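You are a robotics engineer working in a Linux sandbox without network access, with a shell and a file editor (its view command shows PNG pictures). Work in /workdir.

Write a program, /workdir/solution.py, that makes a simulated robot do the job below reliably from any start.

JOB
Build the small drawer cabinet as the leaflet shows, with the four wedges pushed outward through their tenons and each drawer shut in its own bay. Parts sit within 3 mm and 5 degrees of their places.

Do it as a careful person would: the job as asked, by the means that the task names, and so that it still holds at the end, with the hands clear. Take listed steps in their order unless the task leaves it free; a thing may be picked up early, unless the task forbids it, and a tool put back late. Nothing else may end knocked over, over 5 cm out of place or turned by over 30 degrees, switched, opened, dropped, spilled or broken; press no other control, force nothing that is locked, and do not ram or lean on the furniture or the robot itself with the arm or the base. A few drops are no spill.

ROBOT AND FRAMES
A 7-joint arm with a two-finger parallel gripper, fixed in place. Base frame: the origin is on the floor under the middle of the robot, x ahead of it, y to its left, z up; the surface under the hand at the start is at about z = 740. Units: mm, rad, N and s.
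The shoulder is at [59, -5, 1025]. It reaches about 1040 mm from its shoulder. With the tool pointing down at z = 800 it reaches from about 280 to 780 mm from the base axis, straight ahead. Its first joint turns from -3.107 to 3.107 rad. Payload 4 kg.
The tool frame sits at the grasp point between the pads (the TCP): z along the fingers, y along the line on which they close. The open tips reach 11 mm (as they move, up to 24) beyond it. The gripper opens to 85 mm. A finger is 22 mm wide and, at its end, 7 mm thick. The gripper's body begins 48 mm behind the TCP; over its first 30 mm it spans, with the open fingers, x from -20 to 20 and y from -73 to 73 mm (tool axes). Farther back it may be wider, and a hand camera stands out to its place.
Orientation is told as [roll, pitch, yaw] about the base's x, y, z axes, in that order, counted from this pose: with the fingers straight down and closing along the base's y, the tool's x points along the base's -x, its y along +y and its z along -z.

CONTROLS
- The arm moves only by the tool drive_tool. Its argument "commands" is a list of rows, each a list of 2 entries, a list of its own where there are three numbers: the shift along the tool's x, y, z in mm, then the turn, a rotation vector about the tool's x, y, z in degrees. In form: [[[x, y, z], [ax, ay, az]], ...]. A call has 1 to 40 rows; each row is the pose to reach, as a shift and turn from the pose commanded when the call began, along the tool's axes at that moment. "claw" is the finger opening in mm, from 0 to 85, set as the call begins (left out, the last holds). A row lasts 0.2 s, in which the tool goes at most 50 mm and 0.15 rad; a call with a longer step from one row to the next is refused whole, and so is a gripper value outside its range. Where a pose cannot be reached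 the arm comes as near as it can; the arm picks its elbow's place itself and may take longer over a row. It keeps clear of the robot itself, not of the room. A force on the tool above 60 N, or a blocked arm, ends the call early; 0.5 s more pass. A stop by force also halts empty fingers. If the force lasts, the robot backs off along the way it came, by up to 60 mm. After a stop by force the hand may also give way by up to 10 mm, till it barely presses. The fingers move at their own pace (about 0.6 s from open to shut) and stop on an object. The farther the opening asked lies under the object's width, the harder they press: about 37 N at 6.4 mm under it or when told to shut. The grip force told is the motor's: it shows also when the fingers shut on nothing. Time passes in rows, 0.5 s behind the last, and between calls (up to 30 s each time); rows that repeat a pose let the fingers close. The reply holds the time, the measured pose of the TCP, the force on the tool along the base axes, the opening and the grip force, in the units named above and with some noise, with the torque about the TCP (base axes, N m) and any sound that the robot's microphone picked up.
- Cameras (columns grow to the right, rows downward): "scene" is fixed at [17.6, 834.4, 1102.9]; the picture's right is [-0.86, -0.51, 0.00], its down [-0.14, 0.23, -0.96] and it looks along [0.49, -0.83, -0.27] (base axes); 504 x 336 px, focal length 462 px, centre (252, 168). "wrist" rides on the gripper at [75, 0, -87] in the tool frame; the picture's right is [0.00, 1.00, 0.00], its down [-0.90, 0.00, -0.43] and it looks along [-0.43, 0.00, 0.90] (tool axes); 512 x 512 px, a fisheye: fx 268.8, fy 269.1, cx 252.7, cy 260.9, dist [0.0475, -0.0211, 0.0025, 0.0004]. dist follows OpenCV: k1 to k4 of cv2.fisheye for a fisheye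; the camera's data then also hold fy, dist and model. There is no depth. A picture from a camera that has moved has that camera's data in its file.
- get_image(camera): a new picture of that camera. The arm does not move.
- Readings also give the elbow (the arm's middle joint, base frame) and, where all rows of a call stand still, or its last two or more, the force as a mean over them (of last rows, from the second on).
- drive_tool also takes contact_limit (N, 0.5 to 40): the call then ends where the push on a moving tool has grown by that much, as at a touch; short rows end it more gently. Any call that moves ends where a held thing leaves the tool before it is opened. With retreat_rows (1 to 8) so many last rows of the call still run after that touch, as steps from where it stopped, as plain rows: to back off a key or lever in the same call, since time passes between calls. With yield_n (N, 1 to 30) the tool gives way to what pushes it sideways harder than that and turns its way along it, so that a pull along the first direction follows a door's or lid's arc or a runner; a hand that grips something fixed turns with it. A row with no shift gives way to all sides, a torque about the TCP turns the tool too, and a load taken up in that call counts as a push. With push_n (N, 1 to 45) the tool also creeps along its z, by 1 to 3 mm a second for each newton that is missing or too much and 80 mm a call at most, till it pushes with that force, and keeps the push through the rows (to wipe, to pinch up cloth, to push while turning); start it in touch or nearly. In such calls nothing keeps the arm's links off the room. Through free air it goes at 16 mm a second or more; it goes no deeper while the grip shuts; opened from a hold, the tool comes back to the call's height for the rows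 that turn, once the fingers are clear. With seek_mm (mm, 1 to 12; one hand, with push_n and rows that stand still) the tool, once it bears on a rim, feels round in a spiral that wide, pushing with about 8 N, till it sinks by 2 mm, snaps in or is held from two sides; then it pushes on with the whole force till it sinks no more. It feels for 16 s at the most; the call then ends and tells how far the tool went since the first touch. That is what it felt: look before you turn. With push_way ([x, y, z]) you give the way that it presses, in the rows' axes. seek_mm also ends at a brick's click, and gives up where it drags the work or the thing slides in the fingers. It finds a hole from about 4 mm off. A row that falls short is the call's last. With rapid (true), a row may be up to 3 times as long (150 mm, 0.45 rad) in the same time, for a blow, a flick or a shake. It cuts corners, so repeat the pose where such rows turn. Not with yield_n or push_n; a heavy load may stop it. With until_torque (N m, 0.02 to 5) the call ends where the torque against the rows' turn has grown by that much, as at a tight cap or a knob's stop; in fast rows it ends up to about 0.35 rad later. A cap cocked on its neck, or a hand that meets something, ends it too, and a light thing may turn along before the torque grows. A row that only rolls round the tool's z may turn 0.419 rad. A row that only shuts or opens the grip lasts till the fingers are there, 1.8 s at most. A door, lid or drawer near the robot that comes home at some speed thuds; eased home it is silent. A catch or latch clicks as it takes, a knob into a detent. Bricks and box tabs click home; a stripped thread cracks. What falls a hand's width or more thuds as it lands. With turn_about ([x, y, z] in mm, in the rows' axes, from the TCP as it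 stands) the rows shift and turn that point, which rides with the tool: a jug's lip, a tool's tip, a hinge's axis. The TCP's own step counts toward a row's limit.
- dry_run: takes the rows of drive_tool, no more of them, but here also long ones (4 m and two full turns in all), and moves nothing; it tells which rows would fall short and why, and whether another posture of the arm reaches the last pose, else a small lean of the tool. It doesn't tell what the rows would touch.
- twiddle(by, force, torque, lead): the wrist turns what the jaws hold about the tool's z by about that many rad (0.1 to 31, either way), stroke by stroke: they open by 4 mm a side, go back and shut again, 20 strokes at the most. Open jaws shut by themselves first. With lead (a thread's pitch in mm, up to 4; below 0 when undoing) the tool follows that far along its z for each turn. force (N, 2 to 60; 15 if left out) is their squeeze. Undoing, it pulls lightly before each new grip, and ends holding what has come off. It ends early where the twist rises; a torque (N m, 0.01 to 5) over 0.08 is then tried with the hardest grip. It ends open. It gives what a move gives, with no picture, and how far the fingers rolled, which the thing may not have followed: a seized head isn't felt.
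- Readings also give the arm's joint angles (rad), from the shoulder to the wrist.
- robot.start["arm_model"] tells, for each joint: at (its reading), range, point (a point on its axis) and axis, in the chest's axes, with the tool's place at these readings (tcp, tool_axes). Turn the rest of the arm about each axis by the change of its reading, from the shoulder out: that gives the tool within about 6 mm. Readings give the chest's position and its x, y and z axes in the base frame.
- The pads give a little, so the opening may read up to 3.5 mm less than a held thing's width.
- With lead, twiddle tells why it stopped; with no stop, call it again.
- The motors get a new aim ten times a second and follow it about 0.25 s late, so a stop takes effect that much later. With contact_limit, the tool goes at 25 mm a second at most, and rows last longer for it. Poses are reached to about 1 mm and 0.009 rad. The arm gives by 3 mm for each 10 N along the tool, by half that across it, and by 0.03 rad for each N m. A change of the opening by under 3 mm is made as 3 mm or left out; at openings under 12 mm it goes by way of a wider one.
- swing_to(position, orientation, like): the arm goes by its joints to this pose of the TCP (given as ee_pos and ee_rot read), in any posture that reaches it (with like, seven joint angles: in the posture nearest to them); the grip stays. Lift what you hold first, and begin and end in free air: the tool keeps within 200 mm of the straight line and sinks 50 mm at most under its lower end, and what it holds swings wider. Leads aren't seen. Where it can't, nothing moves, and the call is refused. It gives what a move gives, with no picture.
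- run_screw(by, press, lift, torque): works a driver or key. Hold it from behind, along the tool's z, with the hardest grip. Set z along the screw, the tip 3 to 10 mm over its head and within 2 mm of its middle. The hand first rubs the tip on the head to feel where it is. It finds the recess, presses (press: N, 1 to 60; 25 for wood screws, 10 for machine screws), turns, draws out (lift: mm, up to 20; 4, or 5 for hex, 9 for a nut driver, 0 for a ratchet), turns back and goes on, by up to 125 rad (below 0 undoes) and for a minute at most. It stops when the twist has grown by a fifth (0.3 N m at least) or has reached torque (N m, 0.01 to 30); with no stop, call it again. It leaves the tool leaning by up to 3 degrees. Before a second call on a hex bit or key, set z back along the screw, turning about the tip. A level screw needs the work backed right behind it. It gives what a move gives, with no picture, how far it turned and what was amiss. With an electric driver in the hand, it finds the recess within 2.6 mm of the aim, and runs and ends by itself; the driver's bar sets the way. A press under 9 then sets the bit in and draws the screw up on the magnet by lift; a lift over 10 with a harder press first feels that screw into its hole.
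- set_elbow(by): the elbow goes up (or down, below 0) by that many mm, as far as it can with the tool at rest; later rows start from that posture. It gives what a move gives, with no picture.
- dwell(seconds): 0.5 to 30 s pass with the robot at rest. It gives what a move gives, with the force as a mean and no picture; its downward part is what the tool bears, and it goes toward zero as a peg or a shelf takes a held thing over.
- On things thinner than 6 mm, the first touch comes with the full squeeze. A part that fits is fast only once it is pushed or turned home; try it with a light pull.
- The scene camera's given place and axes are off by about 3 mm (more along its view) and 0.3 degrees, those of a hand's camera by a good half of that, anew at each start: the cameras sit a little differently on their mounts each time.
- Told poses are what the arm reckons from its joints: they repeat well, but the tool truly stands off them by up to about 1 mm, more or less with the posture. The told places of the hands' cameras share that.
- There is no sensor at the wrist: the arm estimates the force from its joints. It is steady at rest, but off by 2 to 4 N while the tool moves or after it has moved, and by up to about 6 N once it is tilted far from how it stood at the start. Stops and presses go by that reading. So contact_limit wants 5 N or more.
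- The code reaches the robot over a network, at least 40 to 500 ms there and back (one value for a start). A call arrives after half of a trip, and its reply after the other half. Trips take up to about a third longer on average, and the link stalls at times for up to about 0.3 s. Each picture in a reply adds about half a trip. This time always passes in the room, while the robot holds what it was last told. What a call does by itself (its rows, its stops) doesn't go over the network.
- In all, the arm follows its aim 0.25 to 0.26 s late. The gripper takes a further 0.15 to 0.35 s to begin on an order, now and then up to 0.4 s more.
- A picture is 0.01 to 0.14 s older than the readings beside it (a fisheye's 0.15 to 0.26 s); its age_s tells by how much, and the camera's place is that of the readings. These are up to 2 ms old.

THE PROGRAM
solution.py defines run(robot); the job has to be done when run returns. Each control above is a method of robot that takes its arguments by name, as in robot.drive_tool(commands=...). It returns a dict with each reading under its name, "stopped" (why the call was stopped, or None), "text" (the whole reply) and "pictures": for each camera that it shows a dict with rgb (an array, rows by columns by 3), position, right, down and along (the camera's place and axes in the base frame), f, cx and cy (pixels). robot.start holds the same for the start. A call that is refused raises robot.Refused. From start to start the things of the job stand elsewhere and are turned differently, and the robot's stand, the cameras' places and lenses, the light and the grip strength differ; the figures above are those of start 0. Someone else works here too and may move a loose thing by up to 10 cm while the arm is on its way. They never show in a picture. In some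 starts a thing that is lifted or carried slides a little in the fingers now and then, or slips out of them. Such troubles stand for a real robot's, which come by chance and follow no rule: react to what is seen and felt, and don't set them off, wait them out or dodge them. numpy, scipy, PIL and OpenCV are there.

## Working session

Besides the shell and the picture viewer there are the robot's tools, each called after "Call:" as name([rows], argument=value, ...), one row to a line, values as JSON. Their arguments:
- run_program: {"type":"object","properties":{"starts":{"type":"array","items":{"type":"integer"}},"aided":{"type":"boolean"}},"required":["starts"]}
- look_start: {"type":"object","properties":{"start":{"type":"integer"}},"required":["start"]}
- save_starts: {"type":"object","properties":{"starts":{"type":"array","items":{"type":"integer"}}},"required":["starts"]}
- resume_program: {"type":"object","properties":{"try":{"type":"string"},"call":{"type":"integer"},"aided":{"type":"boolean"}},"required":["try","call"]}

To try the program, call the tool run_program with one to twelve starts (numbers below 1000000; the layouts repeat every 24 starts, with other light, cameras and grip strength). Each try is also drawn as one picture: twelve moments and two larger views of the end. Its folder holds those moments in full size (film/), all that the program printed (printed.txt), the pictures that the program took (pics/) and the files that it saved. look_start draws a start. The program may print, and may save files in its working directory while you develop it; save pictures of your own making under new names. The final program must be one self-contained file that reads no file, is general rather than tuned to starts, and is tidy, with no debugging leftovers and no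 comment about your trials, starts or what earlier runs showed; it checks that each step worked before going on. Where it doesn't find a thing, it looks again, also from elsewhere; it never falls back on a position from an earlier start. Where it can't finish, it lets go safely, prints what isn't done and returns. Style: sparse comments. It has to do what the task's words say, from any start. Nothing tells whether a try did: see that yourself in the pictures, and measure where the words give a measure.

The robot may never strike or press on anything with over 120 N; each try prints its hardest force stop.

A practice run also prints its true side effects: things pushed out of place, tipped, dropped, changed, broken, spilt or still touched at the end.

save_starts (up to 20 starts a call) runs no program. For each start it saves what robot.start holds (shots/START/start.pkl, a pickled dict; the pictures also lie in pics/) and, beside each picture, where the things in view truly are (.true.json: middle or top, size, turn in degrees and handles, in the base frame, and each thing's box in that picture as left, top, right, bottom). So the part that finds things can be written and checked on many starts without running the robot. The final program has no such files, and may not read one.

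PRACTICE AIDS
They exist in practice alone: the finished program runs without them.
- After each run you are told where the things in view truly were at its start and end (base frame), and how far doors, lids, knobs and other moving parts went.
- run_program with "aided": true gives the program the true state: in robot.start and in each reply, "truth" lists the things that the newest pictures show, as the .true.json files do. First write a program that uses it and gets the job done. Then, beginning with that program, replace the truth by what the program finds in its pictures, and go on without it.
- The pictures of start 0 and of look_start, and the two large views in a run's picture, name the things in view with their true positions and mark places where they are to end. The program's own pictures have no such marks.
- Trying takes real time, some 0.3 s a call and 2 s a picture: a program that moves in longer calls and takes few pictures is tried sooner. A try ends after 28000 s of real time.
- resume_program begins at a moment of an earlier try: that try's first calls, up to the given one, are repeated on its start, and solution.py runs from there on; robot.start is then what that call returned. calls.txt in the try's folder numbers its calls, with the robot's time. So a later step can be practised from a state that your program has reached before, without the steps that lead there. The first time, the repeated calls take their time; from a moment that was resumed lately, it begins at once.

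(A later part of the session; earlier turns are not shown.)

```bash
cd /workdir && cat src/e_plan*
```

```text
# ---------------------------------------------------------------- grips and seats

# the tool's pose in the part's frame, the offset from which the open fingers come, and the part's axis that is up
Grip = namedtuple('Grip', 'T away width opening cost up', defaults=[Z])


def grip_options(kind, base, headings, width, openings, options, rest=np.eye(4)):
    """Each option: offset towards the camera's side, height of the fingertips, tilt in degrees and cost."""
    grips, height = [], apply(rest, SHAPES[kind].corners)[:, 2].max()
    for heading, (offset, low, tilt, cost), (k, opening) in itertools.product(headings, options, enumerate(openings)):
        h, t, reach = np.radians(heading), np.radians(tilt), tip_reach(width)
        ahead = np.array([np.cos(h), np.sin(h), 0])
        at = (*base, low + reach * np.cos(t) + 11 * abs(np.sin(t))) + ahead * (offset - (reach - 8) * np.sin(t))
        away = Z * max(40.0, height - low + 14)
        if kind == 'back' and tilt < 0:
            away = ahead * (130 - offset) + 8 * Z
        grips.append(Grip(inv(rest) @ tool_pose(*at, h, t), away, width, opening, cost + 0.6 * k, rest[2, :3]))
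    return grips


def tilted(offset, low, tilts, cost=0.0):
    return [(offset, low, tilt, cost + abs(tilt) / 25) for tilt in tilts]


LENGTHWISE, CROSSWISE = (0, 180), (90, -90)
CARRY_ONLY = 10.0


def side_grips(inward):
    return [grip for heading, cost in ((inward, 0), (inward + 180, 1.5))
            for grip in grip_options('left side', (0, 0), [heading], 66, (80,), tilted(0, 155, (0, 12, -10), cost))]


def fallen_grips(kind, which, point, axis, width, low, tilts, cost=CARRY_ONLY):
    """Grips along an axis of a part that lies in one of its other rests."""
    grips = []
    for rest in (RESTS[kind][k] for k in which):
        x, y, _ = rest[:3, :3] @ axis
        headings = np.degrees(np.arctan2(y, x)) + np.array(CROSSWISE)
        grips += grip_options(kind, apply(rest, point)[:2], headings, width, [min(85, width + 14)],
                              tilted(0, low, tilts, cost), rest)
    return grips


DRAWER_GRIPS = [grip for base, headings, width, openings, options in (
    ((0, -26), (-90,), 58, (74, 68), [(0, 9, -24, 0), (0, 9, -32, 0.6), (-2, 9, -18, 0.6)]),
    ((0, -26), (90,), 58, (74, 68), [(0, 9, 48, 1.5), (0, 9, 58, 2)]),
    ((0, 0), CROSSWISE, 58, (74, 68), tilted(0, 14, (0, 20, 40, 55), 2)),
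    ((-27, 0), CROSSWISE, 4, (18,), tilted(0, 20, (0, 25, 50), 4)),
    ((27, 0), CROSSWISE, 4, (18,), tilted(0, 20, (0, 25, 50), 4)),
    ((0, -36), LENGTHWISE, 6, (18,), tilted(0, 27, (0, 25, 50), 4)))
    for grip in grip_options(DRAWERS[0], base, headings, width, openings, options)]
GRIPS = {
    'plinth': grip_options('plinth', (0, -2.5), CROSSWISE, 59.2, (62.2,), [(0, 18.3, 0, 0)]),
    'left side': side_grips(0), 'right side': side_grips(180),
    'back': grip_options('back', (0, 0), LENGTHWISE, 6, (22,),
                         [(45, 94, 0, 0.6), (25, 95, -15, 0), (18, 96, -24, 0.5), (12, 96, -30, 1)]),
    'divider': grip_options('divider', (0, 0), CROSSWISE, 9, (22,),
                            [(0, 19, 0, 0), (0, 19, -15, 0.7), (-16, 18, 33, 1), (-20, 18, 27, 1.3),
                             (-16, 18, 45, 2), (-8, 22, 18, 1), (-8, 23, 33, 1.6), (20, 19, 0, 0.8), (-20, 19, 0, 1),
                             (14, 19, -15, 1)]),
    'shelf': grip_options('shelf', (0, -36), LENGTHWISE, 6, (20,), tilted(-12, 10.5, (0,)) + tilted(0, 10.5, (15, 30, 45))),
    'top': (grip_options('top', (0, 0), LENGTHWISE, 12, (28,), tilted(0, 16, (0, 15, 30, 45)))
            + grip_options('top', (0, 0), CROSSWISE, 66, (80,), tilted(0, 15, (0, 20, 35, 45, 55, 62), 1))),
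    'wedge': (grip_options('wedge', (0, -16), [90], 10, (24, 18), tilted(0, 2, (0, 12, -12, 25, 33, 40, 52)))
              + grip_options('wedge', (0, -16), [-90], 10, (24, 18), tilted(0, 2, (0, 12, 25, 33, 40, 52), CARRY_ONLY))
              + grip_options('wedge', (0, 0), LENGTHWISE, 48, (62,),
                             tilted(0, 2, (0, 25, 40, 52, 62), CARRY_ONLY + 2) + tilted(5, 2, (33,), CARRY_ONLY + 2))),
    **dict.fromkeys(DRAWERS, DRAWER_GRIPS)}
ROLLS = (0, 25, 46, 55, 65, -27, -36, -44)
for kinds, *how in ((('left side', 'right side'), (0, 1), (0, 0, 170), Y, 66, 1.5, (55, 63, 70), 2),
                    (('left side', 'right side'), (0, 1), (0, 0, 170), Y, 66, 1.5, (0, 25, -25)),
                    (('left side', 'right side'), (0, 1), (0, 0, -13), Y, 50, 1.5, (0, 25, -25), CARRY_ONLY + 3),
                    (('divider',), (1,), (0, 0, 24.5), Y, 72, 1.5, ROLLS),
                    (('divider',), (1,), (0, 0, 24.5), Z, 49, 1.5, (0, 25, 50)),
                    (('divider',), (2,), (0, 0, 24.5), X, 9, 26, ROLLS),
                    (('wedge',), (1, 2), (0, 0, 7), Y, 48, 1.5, (0, 25, 58, 65, 72)),
                    (('wedge',), (1, 2), (0, -10, 7), Z, 14, 1.5, (0, 25, 50)),
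                    (('wedge',), (3,), (0, 0, 6), Y, 48, 1.5, (0, 25, 58, 65, 72)),
                    (('wedge',), (3,), (0, -16, 6), X, 10, 1.5, (0, 25, 50)),
                    (('wedge',), (4, 5), (0, 0, 8), X, 10, 22, ROLLS),
                    (DRAWERS, (1, 2), (0, 0, 20), Y, 78, 37, ROLLS),
                    (DRAWERS, (3,), (0, 0, 20), X, 58, 32, ROLLS),
                    (DRAWERS, (4,), (0, 0, 20), X, 58, 12, ROLLS)):
    GRIPS.update({kind: GRIPS[kind] + fallen_grips(kind, *how) for kind in kinds})


def grips_for(kind, T):
    """The grips for a part that lies like this, the cheapest first."""
    return sorted((grip for grip in GRIPS[kind] if lean_of(T, grip.up) < 48), key=lambda grip: grip.cost)


def hand_at(T, grip, offset):
    """The tool's pose for a grip, drawn off by an offset that counts as if the part stood upright."""
    G, way = T @ grip.T, apply(frame(yaw=yaw_of(T)), offset)
    return shifted(G, way - G[:3, 1] * (G[:3, 1] @ way))


def pinched(grip, tool, T):
    """A part's pose in the tool's frame once the fingers have shut on it, which squares it to their pads."""
    off = inv(tool) @ T @ grip.T
    return frame(off[:3, 3] * (1, 0, 1), rot=spin(Rotation.from_matrix(off[:3, :3]).as_rotvec() * Y)) @ inv(grip.T)


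def headroom(rest, grip):
    """How far over a rest a part that was taken lying otherwise has to be let go, for the hand to stay clear."""
    if lean_of(rest, grip.up) < 48:
        return 0.0
    balls = moved_balls(rest @ grip.T, gripper_balls(grip.width))
    return max(0.0, 2.5 - (balls[:, 2] - balls[:, 3]).min()) if abs((rest @ grip.T)[2, 1]) < 0.2 else np.inf


def pusher(gap, y, z, tilt, cost):
    """A way to push a drawer, with the fingertips' leading corner at y, z in the drawer's frame."""
    T = tool_pose(0, 0, 0, -np.pi / 2, np.radians(tilt))
    return Grip(shifted(T, (0, y, z) - apply(T, (-11, 0, tip_reach(gap)))), -62 * Y, gap, gap, cost)


PUSHERS = [pusher(26, -39, 18, -36, 0), pusher(26, -39, 16, -30, 0.3), pusher(26, -39, 20, -45, 0.6),
           *[pusher(0, -55, 14, tilt, 1.5) for tilt in (-16, -22, -30)]]

# a part's pose in the plinth's frame, the turns that leave it the same, and offsets on its way in:
# where it waits, where it is lined up, and where it is let go
Seat = namedtuple('Seat', 'index name kind T turns wait ready free way')


def seats():
    def seat(name, kind, x, y, z, wait, ready, turns=(0,), yaw=0, free=(0, 0, 0)):
        way = unit(np.subtract(free, ready)).round()
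        return Seat(0, name, kind, frame((x, y, 24 + z), yaw), turns, *np.array([wait, ready, free, way], float))

    steps = [seat(kind, kind, x, 0, 0, (0, 0, 34), (0, 0, 19)) for kind, x in (('right side', 105), ('left side', -105))]
    steps.append(seat('back', 'back', 0, 37, 0, (0, 12, 164), (0, -0.7, 159), LENGTHWISE))
    steps += [seat('bottom divider', 'divider', x, -2.5, -7, (0, -10, 22), (0, 0, 11), LENGTHWISE) for x in (34.5, -34.5)]
    for level, z in (('lower', 42), ('upper', 97)):
        steps.append(seat(level + ' shelf', 'shelf', 0, -6, z, (0, -98, 0), (0, -83, 0), free=(0, -0.8, 0)))
        steps.append(seat(level + ' divider', 'divider', 0, -2.5, z + 5, (0, -10, 30), (0, 0, 22), LENGTHWISE))
    steps.append(seat('top', 'top', 0, 0, 151.2, (0, -105, 56), (0, 0, 46), LENGTHWISE))
    steps += [seat('wedge', 'wedge', 101 * k, y, 163.2, (-35 * k, 0, 34), (-34 * k, 0, 0), yaw=-90 * k)
              for y in (20, -20) for k in (1, -1)]
    steps += [seat(kind, kind, x, -5, 0, (0, -93, 8), (0, -84, 1), free=(0, -38, 0))
              for kind, x in zip(DRAWERS, (-69, 0, 69))]
    return [step._replace(index=k) for k, step in enumerate(steps)]


def entry_poses(seat):
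    """From where a part is lined up to where it is guided. The back goes in one corner after the other."""
    if seat.kind == 'back':
        steps = (-2, -0.7, 159, 2), (-2, -0.7, 151, 2), (1.8, -0.5, 151, 2), (1.8, -0.5, 143.5, 2), (0, -0.2, 138, 0)
        return [seat.T @ frame(step[:3], rot=spin(Y * np.radians(step[3]))) for step in steps]
    depths = (0, 18) if (seat.free - seat.ready) @ seat.way > 25 else (0,)
    return [shifted(seat.T, seat.ready + depth * seat.way) for depth in depths]


def assembly(filled):
    return joined([(SHAPES['plinth'], frame())] + [(SHAPES[seat.kind], seat.T) for seat in filled])


SEATS = seats()
STAGES = [assembly(SEATS[:k]) for k in range(len(SEATS) + 1)]
TOP = next(seat for seat in SEATS if seat.kind == 'top')
PUSHED = ('shelf', *DRAWERS)


class Thing:
    def __init__(self, kind, T, shape=None, racked=False):
        self.kind, self.shape, self.T = kind, shape or SHAPES[kind], T
        self.racked, self.origin, self.unsure, self.lost = racked, T, False, False

    def boxes(self):
        return [(self.T, box) for box in self.shape.boxes]

    @property
    def centre(self):
        return apply(self.T, self.shape.middle)


def release_opening(grip):
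    return min(grip.opening, grip.width + 8)


def seat_pose(site, seat, turn, offset):
    return site @ shifted(seat.T @ frame(yaw=turn), offset)


class Layout:
    """What is known to stand where, and what the arm can do there. A price tells how awkward that is."""

    def __init__(self, chain):
        self.chain, self.things, self.cabinet, self.room, self.barred, self.leaflet = chain, [], None, None, [], []
        self.walls, self.furniture = [(frame((0, 0, TABLE)), (-2000, 2000, -2000, 2000, -100, 270))], []

    def furnish(self, room):
        """The rack is fixed to the table, so it tells where the table's edges, the walls and the stores are."""
        self.room = room
        self.walls = [(room, box) for box in ((-2000, 2000, -2000, 2000, -100, 0), (860, 1000, -2000, 2000, 0, 1500),
                                              (-2000, 2000, 470, 600, 0, 1500))]
        self.furniture = [(room, (-700, -280, -150, 130, 0, 45)), (room, (-700, -420, 170, 470, 0, 270))]
        self.furniture += [(room @ T, box) for kind, T in STANDS for box in SHAPES[kind].boxes]

    def cover(self, *without):
        return self.furniture + [box for thing in self.things if thing not in without for box in thing.boxes()]

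    def solids(self, *without, extra=()):
        return Boxes(self.walls + self.cover(*without) + list(extra))

    def later(self, thing, site, seat):
        """The solids round a thing when its turn comes, with some room to spare round the cabinet."""
        stage = [(site, np.add(box, (-6, 6, -6, 6, 0, 0))) for box in STAGES[seat.index].boxes]
        return self.solids(thing, self.cabinet, extra=stage)

    def on_table(self, shape, T):
        corners = apply(inv(self.room) @ T, shape.corners)
        return (corners[:, :2] > (-270, -222)).all() and (corners[:, :2] < (840, 400)).all()

    def fallen(self, thing):
        """Whether a loose thing does not stand upright on the table."""
        return not thing.racked and (lean_of(thing.T) > 2 or abs(thing.T[2, 3] - self.room[2, 3]) > 2)

    def hazard(self, points):
        """How bad a fall from these points would be: worse from high up, and near the table's edge."""
        _, y, height = np.moveaxis(apply(inv(self.room), points), -1, 0)
        return height / 100 + 25 * np.clip((0.4 * height - y - 195) / 80, 0, 1) ** 2

    def price(self, solids, poses, gap, least, spare=3.0):
        slack = min(self.chain.slack(T) for T in poses)
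        barred = sum(any(np.less(apart(T, B), (25, 6)).all() for T in poses[:2])
                     for B in self.barred if np.abs(B - poses[0]).max() < 200)
        if slack < spare or barred > 1:
            return np.inf
        clearance = solids.clearance(np.vstack([moved_balls(T, gripper_balls(gap)) for T in poses]), least + 3)
        price = max(0, 30 - slack) / 15 + (least + 3 - clearance) / 3 + self.chain.strain(poses[0]) / 2 + 8 * barred
        return price if clearance >= least else np.inf

    def pick_price(self, T, grip, solids, least=1.0):
        poses = [hand_at(T, grip, offset) for offset in (25 * Z, *np.linspace(grip.away, 0 * Z, 4))]
        return self.price(solids, poses, grip.opening, least, least - 0.5)

    def can_pick(self, thing, solids):
        return any(self.pick_price(thing.T, grip, solids) < np.inf for grip in grips_for(thing.kind, thing.T))

    def picks(self, thing, solids):
        """The grips that a thing can be carried by, each with its price."""
        picks = [(grip.cost % CARRY_ONLY / 2 + self.pick_price(thing.T, grip, solids), grip)
                 for grip in grips_for(thing.kind, thing.T)]
        return [pick for pick in picks if pick[0] < np.inf]

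    def seat_price(self, site, seat, turn, grip, solids):
        poses = [seat_pose(site, seat, turn, offset) @ grip.T
                 for offset in (seat.wait, *np.linspace(seat.ready, seat.free, 4))]
        price = self.price(solids, poses, grip.width, 0.8)
        return price + self.price(solids, poses[-1:], release_opening(grip), 0.3) / 2 if price < np.inf else price

    def pushers(self, site, seat, solids):
        """The ways to push a drawer or a shelf home, the cheapest first."""
        grips = [grip for grip in PUSHERS if grip.width or seat.kind in DRAWERS]
        prices = [grip.cost + self.price(solids, [site @ seat.T @ shifted(grip.T, offset)
                                                  for offset in np.linspace(grip.away, -3 * Y, 4)], grip.width, 0.8)
                  for grip in grips]
        return [grips[k] for k in np.argsort(prices) if prices[k] < np.inf]

    def plans(self, T, site, seat, solids, count=3, rest=np.eye(4)):
        """The cheapest ways to take a part from a pose (None: from anywhere, in a rest) straight to its seat."""
        plans = []
        if seat.kind in DRAWERS and not self.pushers(site, seat, solids):
            return plans
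        for grip in grips_for(seat.kind, rest if T is None else T):
            if grip.cost >= (plans[count - 1][0] if len(plans) >= count else np.inf) or grip.cost >= CARRY_ONLY:
                break
            price = grip.cost + (0 if T is None else self.pick_price(T, grip, solids))
            for turn in seat.turns if price < np.inf else ():
                total = price + self.seat_price(site, seat, turn, grip, solids)
                if total < np.inf:
                    plans = sorted(plans + [(total, grip, turn)], key=lambda plan: plan[0])
        return plans

    def cheapest(self, T, site, seat, solids):
        return min((plan[0] for plan in self.plans(T, site, seat, solids, 1)), default=np.inf)

    def queue(self, kind, site):
        """The things of a kind in the order of use: those that the growing cabinet would hem in come first."""
        return sorted((t for t in self.things if t.kind == kind),
                      key=lambda t: np.linalg.norm(t.centre - site[:3, 3]) + 1000 * t.racked)

    def way_in(self, site, seat):
        """The balls of a part on its way to the seat."""
        return np.vstack([moved_balls(seat_pose(site, seat, 0, offset), SHAPES[seat.kind].balls())
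                          for offset in (seat.wait, seat.ready)])

    def site_price(self, site):
        """How awkward the whole job is with the plinth here, if the loose parts were out of the way."""
        racked, total = [t for t in self.things if t.racked], 0.0
        for seat in SEATS[-3:] + SEATS[:-3]:
            stage, options = Thing('plinth', site, STAGES[seat.index]), []
            for part in [t for t in self.queue(seat.kind, site) if t in racked] or [None]:
                others = [box for t in racked if t is not part and seat.kind not in DRAWERS for box in t.boxes()]
                if Boxes(self.furniture + others).clearance(self.way_in(site, seat)) > 4:
                    solids = Boxes(self.walls + self.furniture + others + stage.boxes())
                    options += [(price, part) for price, _, _ in self.plans(part and part.T, site, seat, solids, 1)]
                if options:
                    break
            if not options:
                return np.inf
            total, racked = total + options[0][0], [t for t in racked if t is not options[0][1]]
        return total

    def crowd(self, balls, margin, *without):
        """The loose things that lie within a margin of the balls."""
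        return [t for t in self.things
                if not t.racked and t not in without and Boxes(t.boxes()).clearance(balls) < margin]

    def trapped(self, site):
        """The loose things that the plinth would lie on here, or keep the hand from before and after the back is in."""
        balls, loose = moved_balls(site, SHAPES['plinth'].balls()), [t for t in self.things if not t.racked]
        stages = [self.solids(*gone, extra=Thing('plinth', site, STAGES[k]).boxes())
                  for k, gone in ((0, loose), (3, self.things))]
        return [t for t in self.crowd(balls, 70, self.cabinet)
                if Boxes(t.boxes()).clearance(balls) < 9 or not any(self.can_pick(t, solids) for solids in stages)]

    def hindrance(self, site):
        return sum(1 if self.can_pick(t, self.solids(t)) else 25 for t in self.trapped(site))

    def site(self):
        """The best place to move the plinth to, its price and the grip for it."""
        plinth, balls = self.cabinet, SHAPES['plinth'].balls()
        loose = [t for t in self.things if not t.racked]
        fixed, solids, here = Boxes(self.cover(*loose)), self.solids(*loose), inv(self.room) @ plinth.T
        small, large = (Boxes([box for t in loose if t is not plinth and (t.kind == 'wedge') == wedge
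                               for box in t.boxes()]) for wedge in (True, False))
        grips = [grip for _, grip in self.picks(plinth, self.solids(plinth))]
        sites, best = [], (np.inf, None, None)
        for x, y, yaw in grid(span(-100, 125, 25), span(-100, 80, 20), span(-50, 50, 10)):
            site = self.room @ frame(here[:3, 3] + (x, y, 0), yaw)
            body = moved_balls(site, balls)
            if self.on_table(SHAPES['plinth'], site) and fixed.clearance(body, 12) >= 12:
                crowded = 3 * (small.clearance(body, 9) < 9) + 7 * (large.clearance(body, 9) < 9)
                sites.append((np.hypot(x, y) / 40 + abs(yaw) / 20 + crowded, site))
        for effort, site in sorted(sites, key=lambda pair: pair[0]):
            if effort + 9 > best[0]:
                break
            carries = [(self.pick_price(site, grip, solids), grip) for grip in grips]
            price, grip = min(carries, key=lambda pair: pair[0], default=(np.inf, None))
            effort += self.hindrance(site) if price < np.inf else np.inf
            if effort + 9 < best[0]:
                best = min(best, (effort + self.site_price(site), site, grip), key=lambda option: option[0])
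        return best

    def spot(self, thing, seat, site, held=None):
        """A free place from where a thing can get on to its seat, as near upright as can be, and the grip for it."""
        stage = Thing('plinth', site, STAGES[seat.index])
        lane = [(site, (-135, 135, -165 if seat.kind in DRAWERS else -65, 65, 0, 30))]
        now, later = self.solids(thing), self.later(thing, site, seat)
        picks = [(0, held)] if held else self.picks(thing, now)
        for rest in sorted(RESTS[thing.kind], key=lambda rest: round(lean_of(rest) / 90)):
            better = [other for other in RESTS[thing.kind] if lean_of(other) < lean_of(rest) - 45]
            onward = [plan[1] for plan in self.plans(None, site, seat, Boxes(self.walls + stage.boxes()), 4, rest)]
            onward += [grip for grip in grips_for(thing.kind, rest) if any(headroom(r, grip) < 10 for r in better)]
            carries = [(price, grip, headroom(rest, grip)) for price, grip in picks if headroom(rest, grip) < 10]
            if carries and onward and lean_of(rest) < lean_of(thing.T) + 45:
                T, grip = self.place(thing, rest, carries, onward, Boxes(self.cover(thing) + lane), now, later)
                if grip:
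                    return T, grip
        return None

    def place(self, thing, rest, carries, onward, taken, now, later):
        places = apply(self.room, grid(span(-240, 810, 25), span(-195, 330, 25), [0]))
        efforts = np.array([np.linalg.norm(p - thing.T[:3, 3]) / 200 + abs(self.chain.polar(p)[0] - 560) / 120
                            for p in places]) + self.hazard(places + 80 * Z) / 3
        width = np.ptp(apply(rest, thing.shape.corners), axis=0)[:2].min()
        roomy = taken.distance(places + 10 * Z).min(0) > width / 2 + 16
        balls, best = thing.shape.balls(), (np.inf, None, None)
        least = min(price + drop / 3 for price, _, drop in carries) + min(grip.cost % CARRY_ONLY for grip in onward)
        for effort, place in sorted(zip(efforts[roomy], places[roomy].tolist()))[:400]:
            if effort + least > best[0] - 1:
                break
            for yaw in range(0, 360, 30):
                T = frame(place, yaw_of(self.room) + yaw) @ rest
                gap = taken.clearance(moved_balls(T, balls))
                if gap < 14 or not self.on_table(thing.shape, T):
                    continue
                final = min(grip.cost % CARRY_ONLY + self.pick_price(T, grip, later) for grip in onward)
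                for price, grip, drop in carries:
                    price += effort + final + drop / 3 + (30 - gap) / 12
                    if price < best[0]:
                        price += self.pick_price(shifted(T, Z * drop), grip, now)
                        best = min(best, (price, shifted(T, Z * drop), grip), key=lambda spot: spot[0])
        return best[1:]

    def touches(self, thing, solids):
        """The tool's poses with the shut fingertips on top of a thing, the cheapest first."""
        balls, found = moved_balls(thing.T, thing.shape.balls()), []
        long, wide = np.argsort(thing.shape.lo - thing.shape.hi)[:2]
        sides = thing.T[:3, :3] * (thing.shape.hi - thing.shape.lo) * 0.3
        for a, b, heading, tilt in grid((0, -1, 1), (0, -1, 1), range(0, 360, 30), (0, 18, 36, 52, -18, -30)):
            point = thing.centre + a * sides[:, long] + b * sides[:, wide]
            distance = np.linalg.norm((balls[:, :3] - point)[:, :2], axis=1)
            point[2] = balls[distance < distance.min() + 6, 2:].sum(1).max()
            T = tool_pose(0, 0, 0, *np.radians([heading, tilt]))
            T = shifted(T, point - apply(T, (-11 * np.sign(tilt), 0, tip_reach(0))))
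            found.append((abs(a) + abs(b) + abs(tilt) / 30 + self.price(solids, [T, shifted(T, 30 * Z)], 0, 1.5), T))
        return [T for price, T in sorted(found, key=lambda pair: pair[0]) if price < np.inf]

    def way_out(self, thing):
        """Where to press on a thing that the fingers don't get round, and how to draw it to where they do."""
        solids, balls, options = self.solids(thing), thing.shape.balls(), []
        touches, least = self.touches(thing, solids), min(0, solids.clearance(moved_balls(thing.T, balls))) - 2
        for way in grid(*[span(-160, 160, 20)] * 2, [0]) @ self.cabinet.T[:3, :3].T if touches else ():
            steps, end = np.linspace(0 * Z, way, 9)[1:], Thing(thing.kind, shifted(thing.T, way))
            if (way.any() and self.hazard(end.centre) < 2
                    and all(solids.clearance(moved_balls(shifted(thing.T, step), balls)) > least for step in steps)):
                count = len(self.picks(end, solids))
                options += [(np.linalg.norm(way) / 25 - min(count, 5), steps)] * (count > 0)
        for (_, steps), T in itertools.product(sorted(options, key=lambda option: option[0])[:30], touches[:60]):
            if self.price(solids, [shifted(T, step) for step in (*steps, steps[-1] + 30 * Z)], 0, 1.5) < np.inf:
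                return T, steps[-1]
        return None
```

```bash
cd /workdir && ls runs | tail -12; cat nt.sh gr.sh; cat debug.py | head -120
```

```text
038_start46
038_start47
040_start116
040_start120
040_start127
040_start128
040_start142
040_start145
040_start213
040_start38
040_start43
040_start45
#!/bin/bash
# nt.sh run from to
awk -v a=${2:-0} -v b=${3:-9999} '{n=substr($1,2)+0} /^\[/{on=(n>=a&&n<=b)} on' /workdir/runs/$1/notes.txt | sed -E 's/ +/ /g; s/\[ /[/g; s/ \]/]/g; s/stopped in row ([0-9]+): the force on the tool changed by as much as was asked; the commanded pose now lies on the row.s line, as far along as the tool got/touch row \1/; s/([0-9])\. /\1 /g; s/ tilt / t/g' | grep -v '^ *~\|^ *File\|^ *\^' | cut -c1-${W:-220}
#!/bin/bash
# gr.sh batch: the drops and troubles of a batch, short
for d in /workdir/runs/$1_start${2:-*}; do echo "== $(basename $d)"; grep -E 'DROP|TROUBLE|examine|no route|no view|REFUSED|SLID|REDO|MISS|FAILED|left the tool.*xx|Error' $d/notes.txt | grep -v 'was stopped on its way' | sed -E "s/\['.*//; s/ +/ /g; s/([0-9])\. /\1 /g; s/\[ /[/g; s/ gap .*//" | awk '{k=$0; sub(/^\[[0-9]+ [0-9]+\] /,"",k); if(k!=p) print; p=k}' | cut -c1-${W:-130}; done


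# ---------------------------------------------------------------- debugging
import pickle, time, traceback, warnings
warnings.simplefilter('ignore')
np.set_printoptions(precision=2, suppress=True, linewidth=200)
REC = None
def pose(T): return np.r_[T[:3, 3], np.degrees(Rotation.from_matrix(T[:3, :3]).as_euler('xyz'))]
def note(*a):
    if REC is not None:
        s = '[%d %.0f] ' % (len(REC.log), max([d.get('clock', 0) for _, _, d in REC.log[-6:]])) + ' '.join(str(x) for x in a)
        REC.notes.append(s)
        if REC.echo: print(s)
class Recorder:
    def __init__(s, robot, echo=False):
        s.robot, s.start, s.Refused, s.log, s.notes, s.echo = robot, robot.start, robot.Refused, [], [], echo
        s.due, s.random = None, np.random.default_rng()
        s.keep('start', {}, robot.start)
    def keep(s, name, kw, d):
        e = dict(d); e['pictures'] = {c: {k: v for k, v in p.items() if k != 'rgb'} for c, p in (d.get('pictures') or {}).items()}
        s.log.append((name, kw, e))
    def __getattr__(s, name):
        def call(**kw):
            if name == 'drive_tool' and DROP and (d := s.dropped(kw)): return d
            try: d = getattr(s.robot, name)(**kw)
            except s.Refused as e:
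                s.log.append((name, kw, {'refused': str(e)})); note('REFUSED', e); raise
            s.keep(name, kw, d); return d
        return call
    def dropped(s, kw):
        b = BUILDER
        if b is None or not b.gripping(): s.due = None; return
        now = max(d.get('clock', 0) for _, _, d in s.log[-6:])
        if s.due is None:
            p = DROP.get(b.held.kind.split()[-1], 0) * 0.5 ** getattr(b.held, 'drops', 0)
            s.due = now + s.random.uniform(0.6, 7.5) if s.random.random() < p else np.inf
        k = max(1, int((s.due - now) / 0.2)) if s.due < np.inf else 999
        if k > len(kw['commands']) or 'contact_limit' in kw or 'claw' in kw: return
        b.held.drops = getattr(b.held, 'drops', 0) + 1; s.due = np.inf; still = [[[0, 0, 0], [0, 0, 0]]]
        for more in (dict(commands=kw['commands'][:k]), dict(commands=still, claw=min(85.0, b.grip.width + 8.0)), dict(commands=still * 2, claw=0.0)):
            d = s.robot.drive_tool(**more); s.keep('drive_tool', more, d)
        note('DROP', b.held.kind, np.round(d['ee_pos']), 'gap', d['finger_gap'])
        return dict(d, stopped='test: the held thing left the tool')
    def truth(s):
        return [d['truth'] for _, _, d in s.log if 'truth' in d]
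plain_run = run
def run(robot):
    global REC
    REC = Recorder(robot)
    if STATE is not None: REC.start = dict(STATE['start'], pictures={'wrist': STATE['wrist']})
    t = time.time(); c = time.process_time()
    try: plain_run(REC)
    except Exception: note(traceback.format_exc()); print(traceback.format_exc()[-150:])
    finally:
        note('wall %.0f cpu %.0f' % (time.time() - t, time.process_time() - c))
        pickle.dump(REC.log, open('log.pkl', 'wb')); open('notes.txt', 'w').write('\n'.join(REC.notes) + '\n')
LIMIT = 99
NAMES = {'plinth': ('cabinet plinth', 12), 'left side': ('left cabinet side', 86.5), 'right side': ('right cabinet side', 86.5), 'back': ('white back panel', 75.5), 'divider': ('brown divider', 24.5),
         'shelf': ('lipped shelf', 11.5), 'top': ('crested top board', 29), 'wedge': ('dark wedge', 8), **{d: (d, 20) for d in DRAWERS}}
def versus(thing, T=None):
    if REC is None or not REC.truth(): return ''
    T = thing.T if T is None else T; name, z = NAMES[thing.kind]; c = apply(T, (0, -8 if thing.kind in DRAWERS else 0, z))
    ts = [t for t in REC.truth()[-1] if t['name'] == name]
    if not ts: return ''
    t = min(ts, key=lambda t: np.linalg.norm(c - t['centre']))
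    if np.linalg.norm(c - t['centre']) > 30: return 'true?'
    return 'err %s %.0f tilt %s' % (np.round(c - t['centre'], 1), np.degrees(wrap(np.radians(yaw_of(T) + 90 * (thing.kind == 'wedge') - t['yaw']))), t['tilt'])
STATE = None
def checkpoint(b):
    L = b.layout
    plain = {k: v for k, v in vars(b).items() if k not in ('arm', 'chain', 'layout', 'finder', 'held', 'hold', 'grip', 'gripped', 'feet', 'fitted', 'plan', 'view', 'seat', 'askew')}
    plain['fitted'] = {k: (f.thing.kind, tuple(f.grip), f.turn) for k, f in b.fitted.items()}
    state = dict(wrist={k: v for k, v in REC.start['pictures']['wrist'].items() if k != 'rgb'}, start={k: v for k, v in REC.start.items() if k not in ('pictures', 'truth')} if STATE is None else STATE['start'], aim=b.arm.aim, mount=b.arm.mount, hand_eye=b.arm.hand_eye, finder=vars(b.finder),
                 room=L.room, walls=L.walls, furniture=L.furniture, things=[(t is L.cabinet, {k: v for k, v in vars(t).items() if k != 'shape'}) for t in L.things], plain=plain,
                 q=b.arm.q, gap=b.arm.gap, tool=b.arm.tool)
    calls = sum('refused' not in d for _, _, d in REC.log) - 1
    pickle.dump(state, open('state_%02d.pkl' % b.done, 'wb')); note('CHECKPOINT', b.done, 'calls', calls)
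    return b.done >= LIMIT
def restore(b, s):
    b.arm.aim, b.arm.hand_eye, b.arm.q, b.arm.gap, b.arm.tool = s['aim'], s['hand_eye'], s['q'], s['gap'], s['tool']; b.arm.mount[:] = s['mount']
    b.finder = Finder.__new__(Finder); vars(b.finder).update(s['finder']); vars(b).update(s['plain'])
    b.fitted = {k: Fitted(Thing(f[0], np.eye(4)), Grip(*f[1]), f[2]) for k, f in b.fitted.items()}
    L = b.layout; L.room, L.walls, L.furniture, L.things = s['room'], s['walls'], s['furniture'], []
    L.leaflet = L.furniture[4:]
    for is_cabinet, d in s['things']:
        t = Thing(d['kind'], d['T']); vars(t).update(d); L.things.append(t)
        if is_cabinet: L.cabinet, t.shape = t, STAGES[b.done]
def resumed(b):
    if STATE is None: return False
    restore(b, STATE); experiment(b); return True
BUILDER = None
DROP = {}
def experiment(b):
    global BUILDER
    BUILDER = b
    if SKEW:
        now, tool_for, put_in = [0, 0], Builder.tool_for, Builder.put_in
        def put(self, seat, *a):
            now[:] = (SKEW.get(seat.kind) or [(0, 0)]).pop(0); note('SKEW', now)
            return put_in(self, seat, *a)
        Builder.put_in, Builder.tool_for = put, lambda self, T: tool_for(self, shifted(T, (*now, 0)))
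SKEW = {}
def dump(b, thing, views, reach):
    L = b.layout; n = len(REC.log); cover = [t for t in L.things if t is not thing]
    truth = [t for t in (REC.truth() or [[]])[-1] if t['name'] == NAMES[thing.kind][0]]
    pickle.dump(dict(kind=thing.kind, T=thing.T, centre=thing.centre, room=L.room, walls=L.walls, cover=L.cover(thing), slots=b.slots(thing), table=b.finder.table, truth=truth,
                     tools=[v.tool for v in views], n=n, reach=reach), open('dump_%03d.pkl' % n, 'wb'))
AFTER = ''
def resumed(b):
    if STATE is None: return False
    restore(b, STATE); experiment(b)
    if AFTER:
        b.arm.read(REC.robot.start); b.arm.aim = b.arm.tool
        def lose(kind, was, now):
            t = min((t for t in b.layout.things if t.kind == kind), key=lambda t: np.linalg.norm(t.centre[:2] - was))
            t.T, t.lost, t.racked = frame((*now, 740)), True, False
        exec(AFTER); b.update()
    return True
```

```bash
cd /workdir && for r in 38 43 45 116 145 128 142 120 127 213; do echo "== $r"; grep -n -A9 '== bottom divider' runs/040_start$r/notes.txt | head -1 | cut -c1-140; awk '/== bottom divider/{c++} c==1' runs/040_start$r/notes.txt | grep -E 'stop|pushed|ready' | head -4 | sed -E 's/ +/ /g; s/stopped in row ([0-9]+): the force on the tool changed by as much as was asked; the commanded pose now lies on the row.s line, as far along as the tool got/touch row \1/' | cut -c1-200; done
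```

```text
== 38
132:[123 282] == bottom divider [459.3  384.53 794.71   0.79   0.47] 22 0
[133 305] ready bottom divider [-0.55 -0.16 -0.41 -0.09 -0.01 -0.05] F [-1.7 -1.1 0.3]
[134 308] stop touch row 8 off 7.2 0.4 [-1.8 -1.8 1.1] [-0.34 0.95 -0.81 1.68 0.54 0.46 0.56]
[135 308] pushed False F [-1.8 -1.8 1.1] missing [-0.02 0.59 -7.02] lean [ 0.07 -0.04 -0. ] 
[153 343] ready bottom divider [-0.72 -0.09 -0.21 -0.02 0.06 0.04] F [-1.1 -2.5 1.7]
== 43
119:[102 270] == bottom divider [459.08 456.48 794.83   0.79   0.47] 22 0
[112 297] ready bottom divider [-0.3 0.03 -0.06 0.02 0.08 -0.05] F [-0.3 0.7 0.2]
[113 300] stop touch row 8 off 8.6 1.0 [-1.2 2.1 0.4] [ 0.04 0.79 -0.44 1.78 0.03 0.23 0.64]
[114 300] pushed False F [-1.2 2.1 0.4] missing [ 0.94 0.23 -9.09] lean [0.02 0.06 0.04] 
[121 310] ready bottom divider [-0.61 -0.16 -0.45 0.04 0.94 -0.3 ] F [-0.3 0.5 1.2]
== 45
134:[124 280] == bottom divider [497.18 416.09 794.75   0.79   0.47] 22 0
[135 302] ready bottom divider [-0.27 0.02 -0.06 -0.04 -0.05 0.07] F [-2.1 -3.4 0.4]
[136 304] stop touch row 8 off 7.2 0.6 [-1.8 -1.4 -2.4] [-0.13 0.85 -0.53 1.69 0.4 0.29 0.27]
[137 304] pushed False F [-1.8 -1.4 -2.4] missing [ 0.39 0.58 -7.14] lean [ 0. -0.06 -0.02] 
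[157 348] ready bottom divider [ 0.11 0.03 0.38 -0.29 0.29 0.01] F [-0.7 -2. -2.1]
== 116
172:[150 306] == bottom divider [423.95 420.82 794.59   0.79   0.48] 22 0
[160 329] ready bottom divider [-0.17 0.11 0.44 -0.15 -0.13 0.06] F [-0.2 -1.1 -0.3]
[161 331] stop touch row 8 off 7.9 0.7 [0.1 0.2 0.7] [ 0.01 0.74 -0.35 1.86 -0.36 0.22 1.07]
[162 331] pushed False F [0.1 0.2 0.7] missing [-1.04 -0.76 -8.05] lean [ 0.06 -0.17 -0.07] 
[180 373] ready bottom divider [-0.04 0.57 -0.09 -0.26 0. 0.27] F [-0.1 -1.8 -0.7]
== 145
125:[109 263] == bottom divider [462.36 318.1  794.75  -2.35   0.47] 22 180
[120 290] ready bottom divider [ 0.5 0.12 -0.17 -0.14 0.08 -0.06] F [ 0.6 -1.7 1.3]
[121 293] stop touch row 7 off 8.9 0.2 [ 0.8 -1.8 1. ] [-0.29 0.67 -0.33 2.03 -0.8 0.21 1.62]
[122 293] pushed False F [ 0.8 -1.8 1. ] missing [-0.95 -0.14 -8.87] lean [ 0.13 -0.04 0.04] 
[139 325] ready bottom divider [ 0.16 -0.19 0.01 0.01 0. -0.02] F [ 0.9 -1.7 1.6]
== 128
127:[117 256] == bottom divider [459.3  386.16 794.8    0.79   0.47] 22 0
[128 284] ready bottom divider [ 0.82 -0.21 0.07 -0.18 -0.07 -0.21] F [-1. -2.3 0.3]
[129 287] stop touch row 8 off 8.1 0.2 [ 0.4 -0.9 1.8] [-0.46 1.11 -1.11 1.66 0.97 0.66 0.24]
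[130 287] pushed False F [ 0.4 -0.9 1.8] missing [ 0.78 -0.3 -7.96] lean [ 0.11 -0.11 -0.04] 
[148 323] ready bottom divider [ 0.32 -0.37 -0.07 0.2 -0.07 -0.14] F [ 0.6 -1.9 0.5]
== 142
123:[108 249] == bottom divider [461.95 388.97 794.73  -2.35   0.47] 22 180
[120 280] ready bottom divider [ 0.17 -0.44 -0.72 -0.12 -0.17 0.01] F [-1.6 1.5 2. ]
[121 282] stop touch row 8 off 6.3 0.1 [-0.1 0.4 0.9] [-0. 0.72 -0.09 1.84 -0.82 0.5 1.8 ]
[122 282] pushed False F [-0.1 0.4 0.9] missing [ 0.07 0.75 -6.25] lean [ 0.05 -0.17 -0.08] 
[151 342] ready bottom divider [ 0.54 -0.38 -0.03 -0.25 0.11 0.05] F [-0.5 2.3 1.4]
== 120
159:[189 475] == bottom divider [602.35 147.14 794.8    3.14   0.47] 22 180
[203 522] ready bottom divider [ 0.05 -0.3 0.09 -0.02 -0.25 0.05] F [-2.1 -0.9 -0.4]
[204 524] stop touch row 7 off 7.5 0.2 [-0.9 -0.7 1.2] [-1.01 0.77 -0.73 2.04 0.18 0.29 1.02]
[205 524] pushed False F [-0.9 -0.7 1.2] missing [-0.05 0.24 -7.58] lean [-0.13 -0.14 -0.12] 
[223 561] ready bottom divider [ 0.61 -0.18 0.15 -0.08 0. 0.28] F [-0.6 0.8 -0.4]
== 127
127:[136 328] == bottom divider [249.61 530.76 794.82  -2.35   0.47] 22 180
[147 350] ready bottom divider [ 0.28 -0.34 -0.25 0.1 -0.15 0.03] F [ 0.3 1.6 -0.1]
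[149 353] pushed True F [1.5 1.9 2.6] missing [-0.11 0.51 -0.77] lean [ 0.14 0.03 -0.07] 
== 213
133:[123 309] == bottom divider [497.99 415.4  794.71   0.79   0.47] 22 0
[133 330] ready bottom divider [-0.64 -0.24 -1. 0.06 0.15 0.09] F [-4.1 -1.5 3.3]
[134 332] stop touch row 8 off 9.2 0.6 [-1.3 0.4 2.4] [-0.04 0.81 -0.37 1.67 -0.03 0.28 0.65]
[135 332] pushed False F [-1.3 0.4 2.4] missing [-2.24 -2.52 -9.72] lean [0.05 0.12 0.07] 
[142 343] ready bottom divider [-0.14 0.48 0.16 -0.1 0.55 -0.02] F [-0.3 -0.5 1.3]
```

```bash
cd /workdir && for d in runs/03[0-9]_start* runs/040_start*; do awk -v n=$(basename $d) '/== bottom divider/{c++; g=$0; sub(/.*\[/,"",g); split(g,a," "); t=a[5]; got=0} /== lower shelf/{c=9} c>0&&c<9&&/pushed/&&!got{got=1; m=$0; sub(/.*missing/,"",m); sub(/lean.*/,"",m); printf "%s %s tilt %s %s %s\n", n, c, t, $4, m}' $d/notes.txt 2>/dev/null; done | sed -E 's/ +/ /g; s/_start/ /' | awk '{printf "%s | ", $0; if (NR%2==0) print ""}' | cut -c1-170 | tail -60
```

```text
030 2 1 tilt 0.47] True [ 0.68 0.09 -0.36]  | 030 2 2 tilt 0.47] False [ 0.74 -0. -7.42]  | 
030 3 1 tilt 0.47] False [ 0.02 0.42 -6.6 ]  | 030 3 2 tilt 0.47] True [-0.34 0.01 -0.96]  | 
030 5 1 tilt 0.47] True [-0.3 1.6 -0.52]  | 030 5 3 tilt 0.47] True [-0.11 0.79 -0.58]  | 
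030 6 1 tilt 0.48] False [ 0.13 0.93 -8. ]  | 030 6 2 tilt 0.47] True [ 0.39 -0.22 -0.04]  | 
030 7 2 tilt 0.47] True [0.53 0.2 0.35]  | 030 7 3 tilt 0.47] True [-0.13 1.03 -0.28]  | 
030 8 1 tilt 0.47] True [ 0.65 -0.49 -0.25]  | 030 8 2 tilt 0.47] True [0.09 0.47 0.12]  | 
030 9 1 tilt 0.47] True [ 0.4 2.15 -0.73]  | 030 9 2 tilt 0.47] False [-1.3 -2.75 -8.68]  | 
030 9 3 tilt 0.47] True [-0.13 -0.54 -1.01]  | 031 4 1 tilt 0.47] True [-0.35 -0.27 -4.41]  | 
031 4 2 tilt 0.47] True [ 0.62 -0.54 0.52]  | 032 10 1 tilt 0.47] True [ 0.29 -0.53 -0.33]  | 
032 10 2 tilt 0.47] True [ 0.34 -1.01 -0.69]  | 032 11 1 tilt 0.47] True [ 0.57 0.82 -0.48]  | 
032 11 2 tilt 0.47] False [ 0.17 0.75 -6.18]  | 032 12 1 tilt 0.47] True [ 0.37 -0.36 -0.73]  | 
032 12 2 tilt 0.47] True [ 1.24 -0.28 -0.52]  | 032 13 1 tilt 0.48] False [-0.4 -0.04 -7.81]  | 
032 13 2 tilt 0.47] False [-1.01 0.03 -6.12]  | 032 14 1 tilt 0.47] True [0.54 1.1 0.19]  | 
032 14 2 tilt 0.47] True [ 0.26 0.82 -0.07]  | 032 17 1 tilt 0.47] True [ 0.1 0.95 -0.91]  | 
032 17 2 tilt 0.47] True [ 0.39 0.49 -1.13]  | 032 19 1 tilt 0.47] False [-0.02 0.52 -6.43]  | 
032 19 2 tilt 0.47] True [-0.01 0.29 -0.42]  | 032 2 1 tilt 0.47] False [ 0.38 1.39 -11.19]  | 
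032 2 2 tilt 0.47] True [ 0.5 0.94 -0.79]  | 032 2 3 tilt 0.47] True [ 0.47 2.08 -1.32]  | 
032 21 1 tilt 0.47] True [-0.2 1.29 -2.07]  | 032 21 2 tilt 0.47] True [-0.61 0.85 -0.21]  | 
032 23 1 tilt 0.47] True [ 0.43 0.73 -0.76]  | 032 23 2 tilt 0.47] True [ 0.09 0.64 -0.28]  | 
033 12 1 tilt 0.47] True [ 0.41 -0.08 -0.83]  | 033 12 2 tilt 0.47] False [-0.11 -0.04 -7.11]  | 
036 11 1 tilt 0.47] False [ 0.82 2.96 -7.86]  | 036 11 2 tilt 0.47] True [ 0.23 0.74 -0.66]  | 
036 13 1 tilt 0.47] True [0.43 1.44 0.19]  | 036 13 2 tilt 0.47] True [-0.18 -0.25 -0.4 ]  | 
036 14 1 tilt 0.47] False [-0.15 2.67 -7.6 ]  | 036 14 2 tilt 0.47] True [ 0.4 0.95 -0.48]  | 
037 10 1 tilt 0.47] False [ 0.94 2.16 -8.41]  | 037 10 2 tilt 0.47] False [ 0.34 -2.24 -7.62]  | 
037 14 1 tilt 0.47] False [ 0.76 2.88 -7.65]  | 037 14 2 tilt 0.47] False [-0.14 -1.93 -7.26]  | 
037 19 1 tilt 0.47] False [-0.53 3.31 -8.69]  | 037 19 2 tilt 0.47] False [-0.54 -1.73 -7.72]  | 
037 2 1 tilt 0.47] True [ 0.28 0.93 -6.27]  | 037 2 2 tilt 0.47] False [ 0.13 -1.72 -6.95]  | 
038 39 1 tilt 0.47] True [-0.17 -0.56 -0.21]  | 038 39 2 tilt 0.47] True [-0.33 0.97 -1.13]  | 
038 40 1 tilt 0.47] True [ 0.2 -0.01 -1.1 ]  | 038 40 2 tilt 0.47] True [ 0.94 0.67 -0.41]  | 
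038 41 1 tilt 0.47] True [ 0.12 -0.71 -0.19]  | 038 41 2 tilt 0.47] True [ 0.34 -1.27 0.15]  | 
038 42 1 tilt 0.47] True [-0.08 -0.19 -0.22]  | 038 42 2 tilt 0.47] True [-0.43 -0.71 -1.36]  | 
038 44 1 tilt 0.47] True [ 0.33 -0.56 -3.01]  | 038 44 2 tilt 0.47] True [ 0.79 0.69 -0.23]  | 
038 46 1 tilt 0.47] True [-0.11 -0.26 -0.7 ]  | 038 46 2 tilt 0.47] True [ 0.19 -0.29 -0.64]  | 
038 47 1 tilt 0.47] True [ 0.5 -0.53 -0.09]  | 038 47 2 tilt 0.47] True [ 0.17 2.49 -2.14]  | 
040 116 1 tilt 0.48] False [-1.04 -0.76 -8.05]  | 040 116 2 tilt 0.47] True [-0.13 -0.78 -0.61]  | 
040 120 1 tilt 0.47] False [-0.05 0.24 -7.58]  | 040 120 2 tilt 0.47] True [0.69 0.53 0.38]  | 
040 127 1 tilt 0.47] True [-0.11 0.51 -0.77]  | 040 127 2 tilt 0.47] True [ 0.24 -0.4 -0.93]  | 
040 128 1 tilt 0.47] False [ 0.78 -0.3 -7.96]  | 040 128 2 tilt 0.47] True [ 0.33 -1.03 -0.29]  | 
040 142 1 tilt 0.47] False [ 0.07 0.75 -6.25]  | 040 142 2 tilt 0.47] True [ 0.03 0.96 -0.73]  | 
040 145 1 tilt 0.47] False [-0.95 -0.14 -8.87]  | 040 145 2 tilt 0.47] True [-0.22 0.58 -0.54]  | 
040 213 1 tilt 0.47] False [-2.24 -2.52 -9.72]  | 040 213 2 tilt 0.47] False [-1.47 -1.02 -8.73]  | 
040 38 1 tilt 0.47] False [-0.02 0.59 -7.02]  | 040 38 2 tilt 0.47] True [-0.47 0.7 -0.92]  | 
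040 43 1 tilt 0.47] False [ 0.94 0.23 -9.09]  | 040 43 2 tilt 0.47] False [ 0.23 0.65 -6.96]  | 
040 45 1 tilt 0.47] False [ 0.39 0.58 -7.14]  | 040 45 2 tilt 0.47] True [ 0.48 -2.43 -3.29]  | 
```

```bash
cd /workdir && W=230 ./nt.sh 040_start45 124 162; diff <(cat tmp/src_037/e_plan.py) src/e_plan.py | head -60
```

```text
[124 280] follow divider 0.65 56 [-0.45 -0.84 -0.04 0.06 -0.03 0.] 
[124 280] follow blue drawer 0.84 159 [-0.47 -0.69 0 0 0 -0.33] 
[124 280] == bottom divider [497.18 416.09 794.75 0.79 0.47] 22 0
[125 283] elbow 26 0 [1.11 0.89 0.68 1.33 -0.57 1.12 0.4] [0.79 0.81 0.05 1.31 -0.04 1.02 0.03] [0.12 -0.32 -0.72 -0 0.11 -0.02]
[127 285] follow divider 0.77 56 [0.31 -0.2 -0.01 0.01 0.02 0.04] 
[127 285] follow wedge 0.79 72 [-0.32 0.16 0 0 0 -0.39] 
[129 289] gripped divider gap 8.7 off [-0.15 -0.06 -0.15 0.28 0.03 0.04] F [-0.9 -0.8 -1.]
[130 292] room 4.340285356504674
[132 298] held divider 0.31 0.31 50 [-0.44 -0.3 -0 -0 -0 0.05] [-0.45 -0.34 -0 -0 -0 0.06] nominal 
[132 298] cabinet 0.65 0.65 310 [0.4 0.12 -0.3 0.02] [0.4 0.12 0.02] 
[134 300] held divider 0.31 0.31 50 [-0.39 0.07 -0 -0 -0 0.01] [-0.39 0.08 -0 -0 -0 0.01] nominal 
[134 300] cabinet 0.64 0.65 260 [-0.11 0.4 -0.31 0.05] [-0.11 0.45 0.08] 
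[135 302] ready bottom divider [-0.27 0.02 -0.06 -0.04 -0.05 0.07] F [-2.1 -3.4 0.4]
[136 304] stop touch row 8 off 7.2 0.6 [-1.8 -1.4 -2.4] [-0.13 0.85 -0.53 1.69 0.4 0.29 0.27]
[137 304] held divider 0.37 0.37 50 [-0.28 -0.37 -0 -0 -0 0.03] [-0.27 -0.42 -0 -0 -0 0.03] nominal 
[137 304] cabinet 0.66 0.66 261 [0.17 0.32 -0.2 0.14] [0.16 0.33 0.17] 
[137 304] pushed False F [-1.8 -1.4 -2.4] missing [0.39 0.58 -7.14] lean [0 -0.06 -0.02] 
[140 310] elbow 24 10 [-0.17 0.78 -0.59 1.66 0.37 0.4 0.28] [-0.04 0.73 -0.37 1.66 -0.04 0.38 0.63] [-0.72 -0.32 0.02 -0.04 0.64 0.07]
[142 314] overlook 0.65 762 [-0.35 -0.09 0.14] 
[142 314] seated bottom divider 0.7 0.73 140 [-0.49 -0.59 -0.69 -0.1 -0.32 -0.28] [-0.39 -1.29 -1.11 -1.08 -0.33 -0.83] 
[143 318] elbow 46 0 [1.71 0.59 1.16 2.08 0.02 0.32 -0.95] [0.97 0.37 0.09 2.06 1.11 0.65 -1.97] [-1.24 0.49 0.21 0.16 0.3 0.24]
[145 325] overlook 0.64 706 [0.59 0.46 -0.2] 
[145 325] follow wedge 0.79 72 [-1.82 -1.05 0 0 0 0.77] 
[145 325] follow wedge 0.56 72 [0.5 0.77 0 0 0 -1.73] 
[145 325] seated bottom divider 0.72 0.74 140 [-0.49 -0.67 -0.55 -0.13 -0.34 -0.37] [-0.4 -1.13 -1.5 -0.86 -0.1 -0.77] 
[145 325] REDO
[146 329] elbow 73 0 [-0.07 0.89 -1.13 1.31 1.13 1.29 1.87] [0.42 0.63 -0.06 1.33 0.31 0.92 2.34] [0.83 -0.56 -0.32 -0.02 -0.23 0.31]
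[148 334] follow divider 0.67 52 [-0.26 0.84 0 0 0 -0.25] 
[150 339] gripped divider gap 8.7 off [0.21 0.29 0.35 0.11 0.5 0.02] F [-1.8 1.4 -0.7]
[152 342] room 4.30981500210768
[154 344] held divider 0.3 0.31 50 [-0.62 -0.09 -0 0 -0.01 0.05] [-0.61 -0.13 -0 0 -0.01 0.05] nominal 
[154 344] cabinet 0.69 0.69 309 [0.2 -0.12 -0.04 0.05] [0.2 -0.13 0.06] 
[156 346] held divider 0.33 0.33 56 [-0.28 -0.18 0 0 -0 0.06] [-0.28 -0.24 0 0 -0 0.06] nominal 
[156 346] cabinet 0.64 0.65 259 [-0.01 -0.37 -0.22 -0.03] [-0.01 -0.4 -0.03] 
[157 348] ready bottom divider [0.11 0.03 0.38 -0.29 0.29 0.01] F [-0.7 -2 -2.1]
[159 350] held divider 0.36 0.37 56 [-0.28 -0.46 -0 0 -0 0.06] [-0.28 -0.5 -0 0 -0 0.06] nominal 
[159 350] cabinet 0.62 0.62 227 [0.14 -0.38 -0.2 0.01] [0.14 -0.39 0.01] 
[159 350] pushed True F [-0.3 -1.1 2.] missing [0.1 -0.29 -1.7] lean [0.35 -0.03 0.13] 
82a83
>                     (('wedge',), (4, 5), (0, 0, 8), X, 10, 22, ROLLS),
226c227
<     def price(self, solids, poses, gap, least):
---
>     def price(self, solids, poses, gap, least, spare=3.0):
230c231
<         if slack < 3 or barred > 1:
---
>         if slack < spare or barred > 1:
238c239
<         return self.price(solids, poses, grip.opening, least)
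---
>         return self.price(solids, poses, grip.opening, least, least - 0.5)
```

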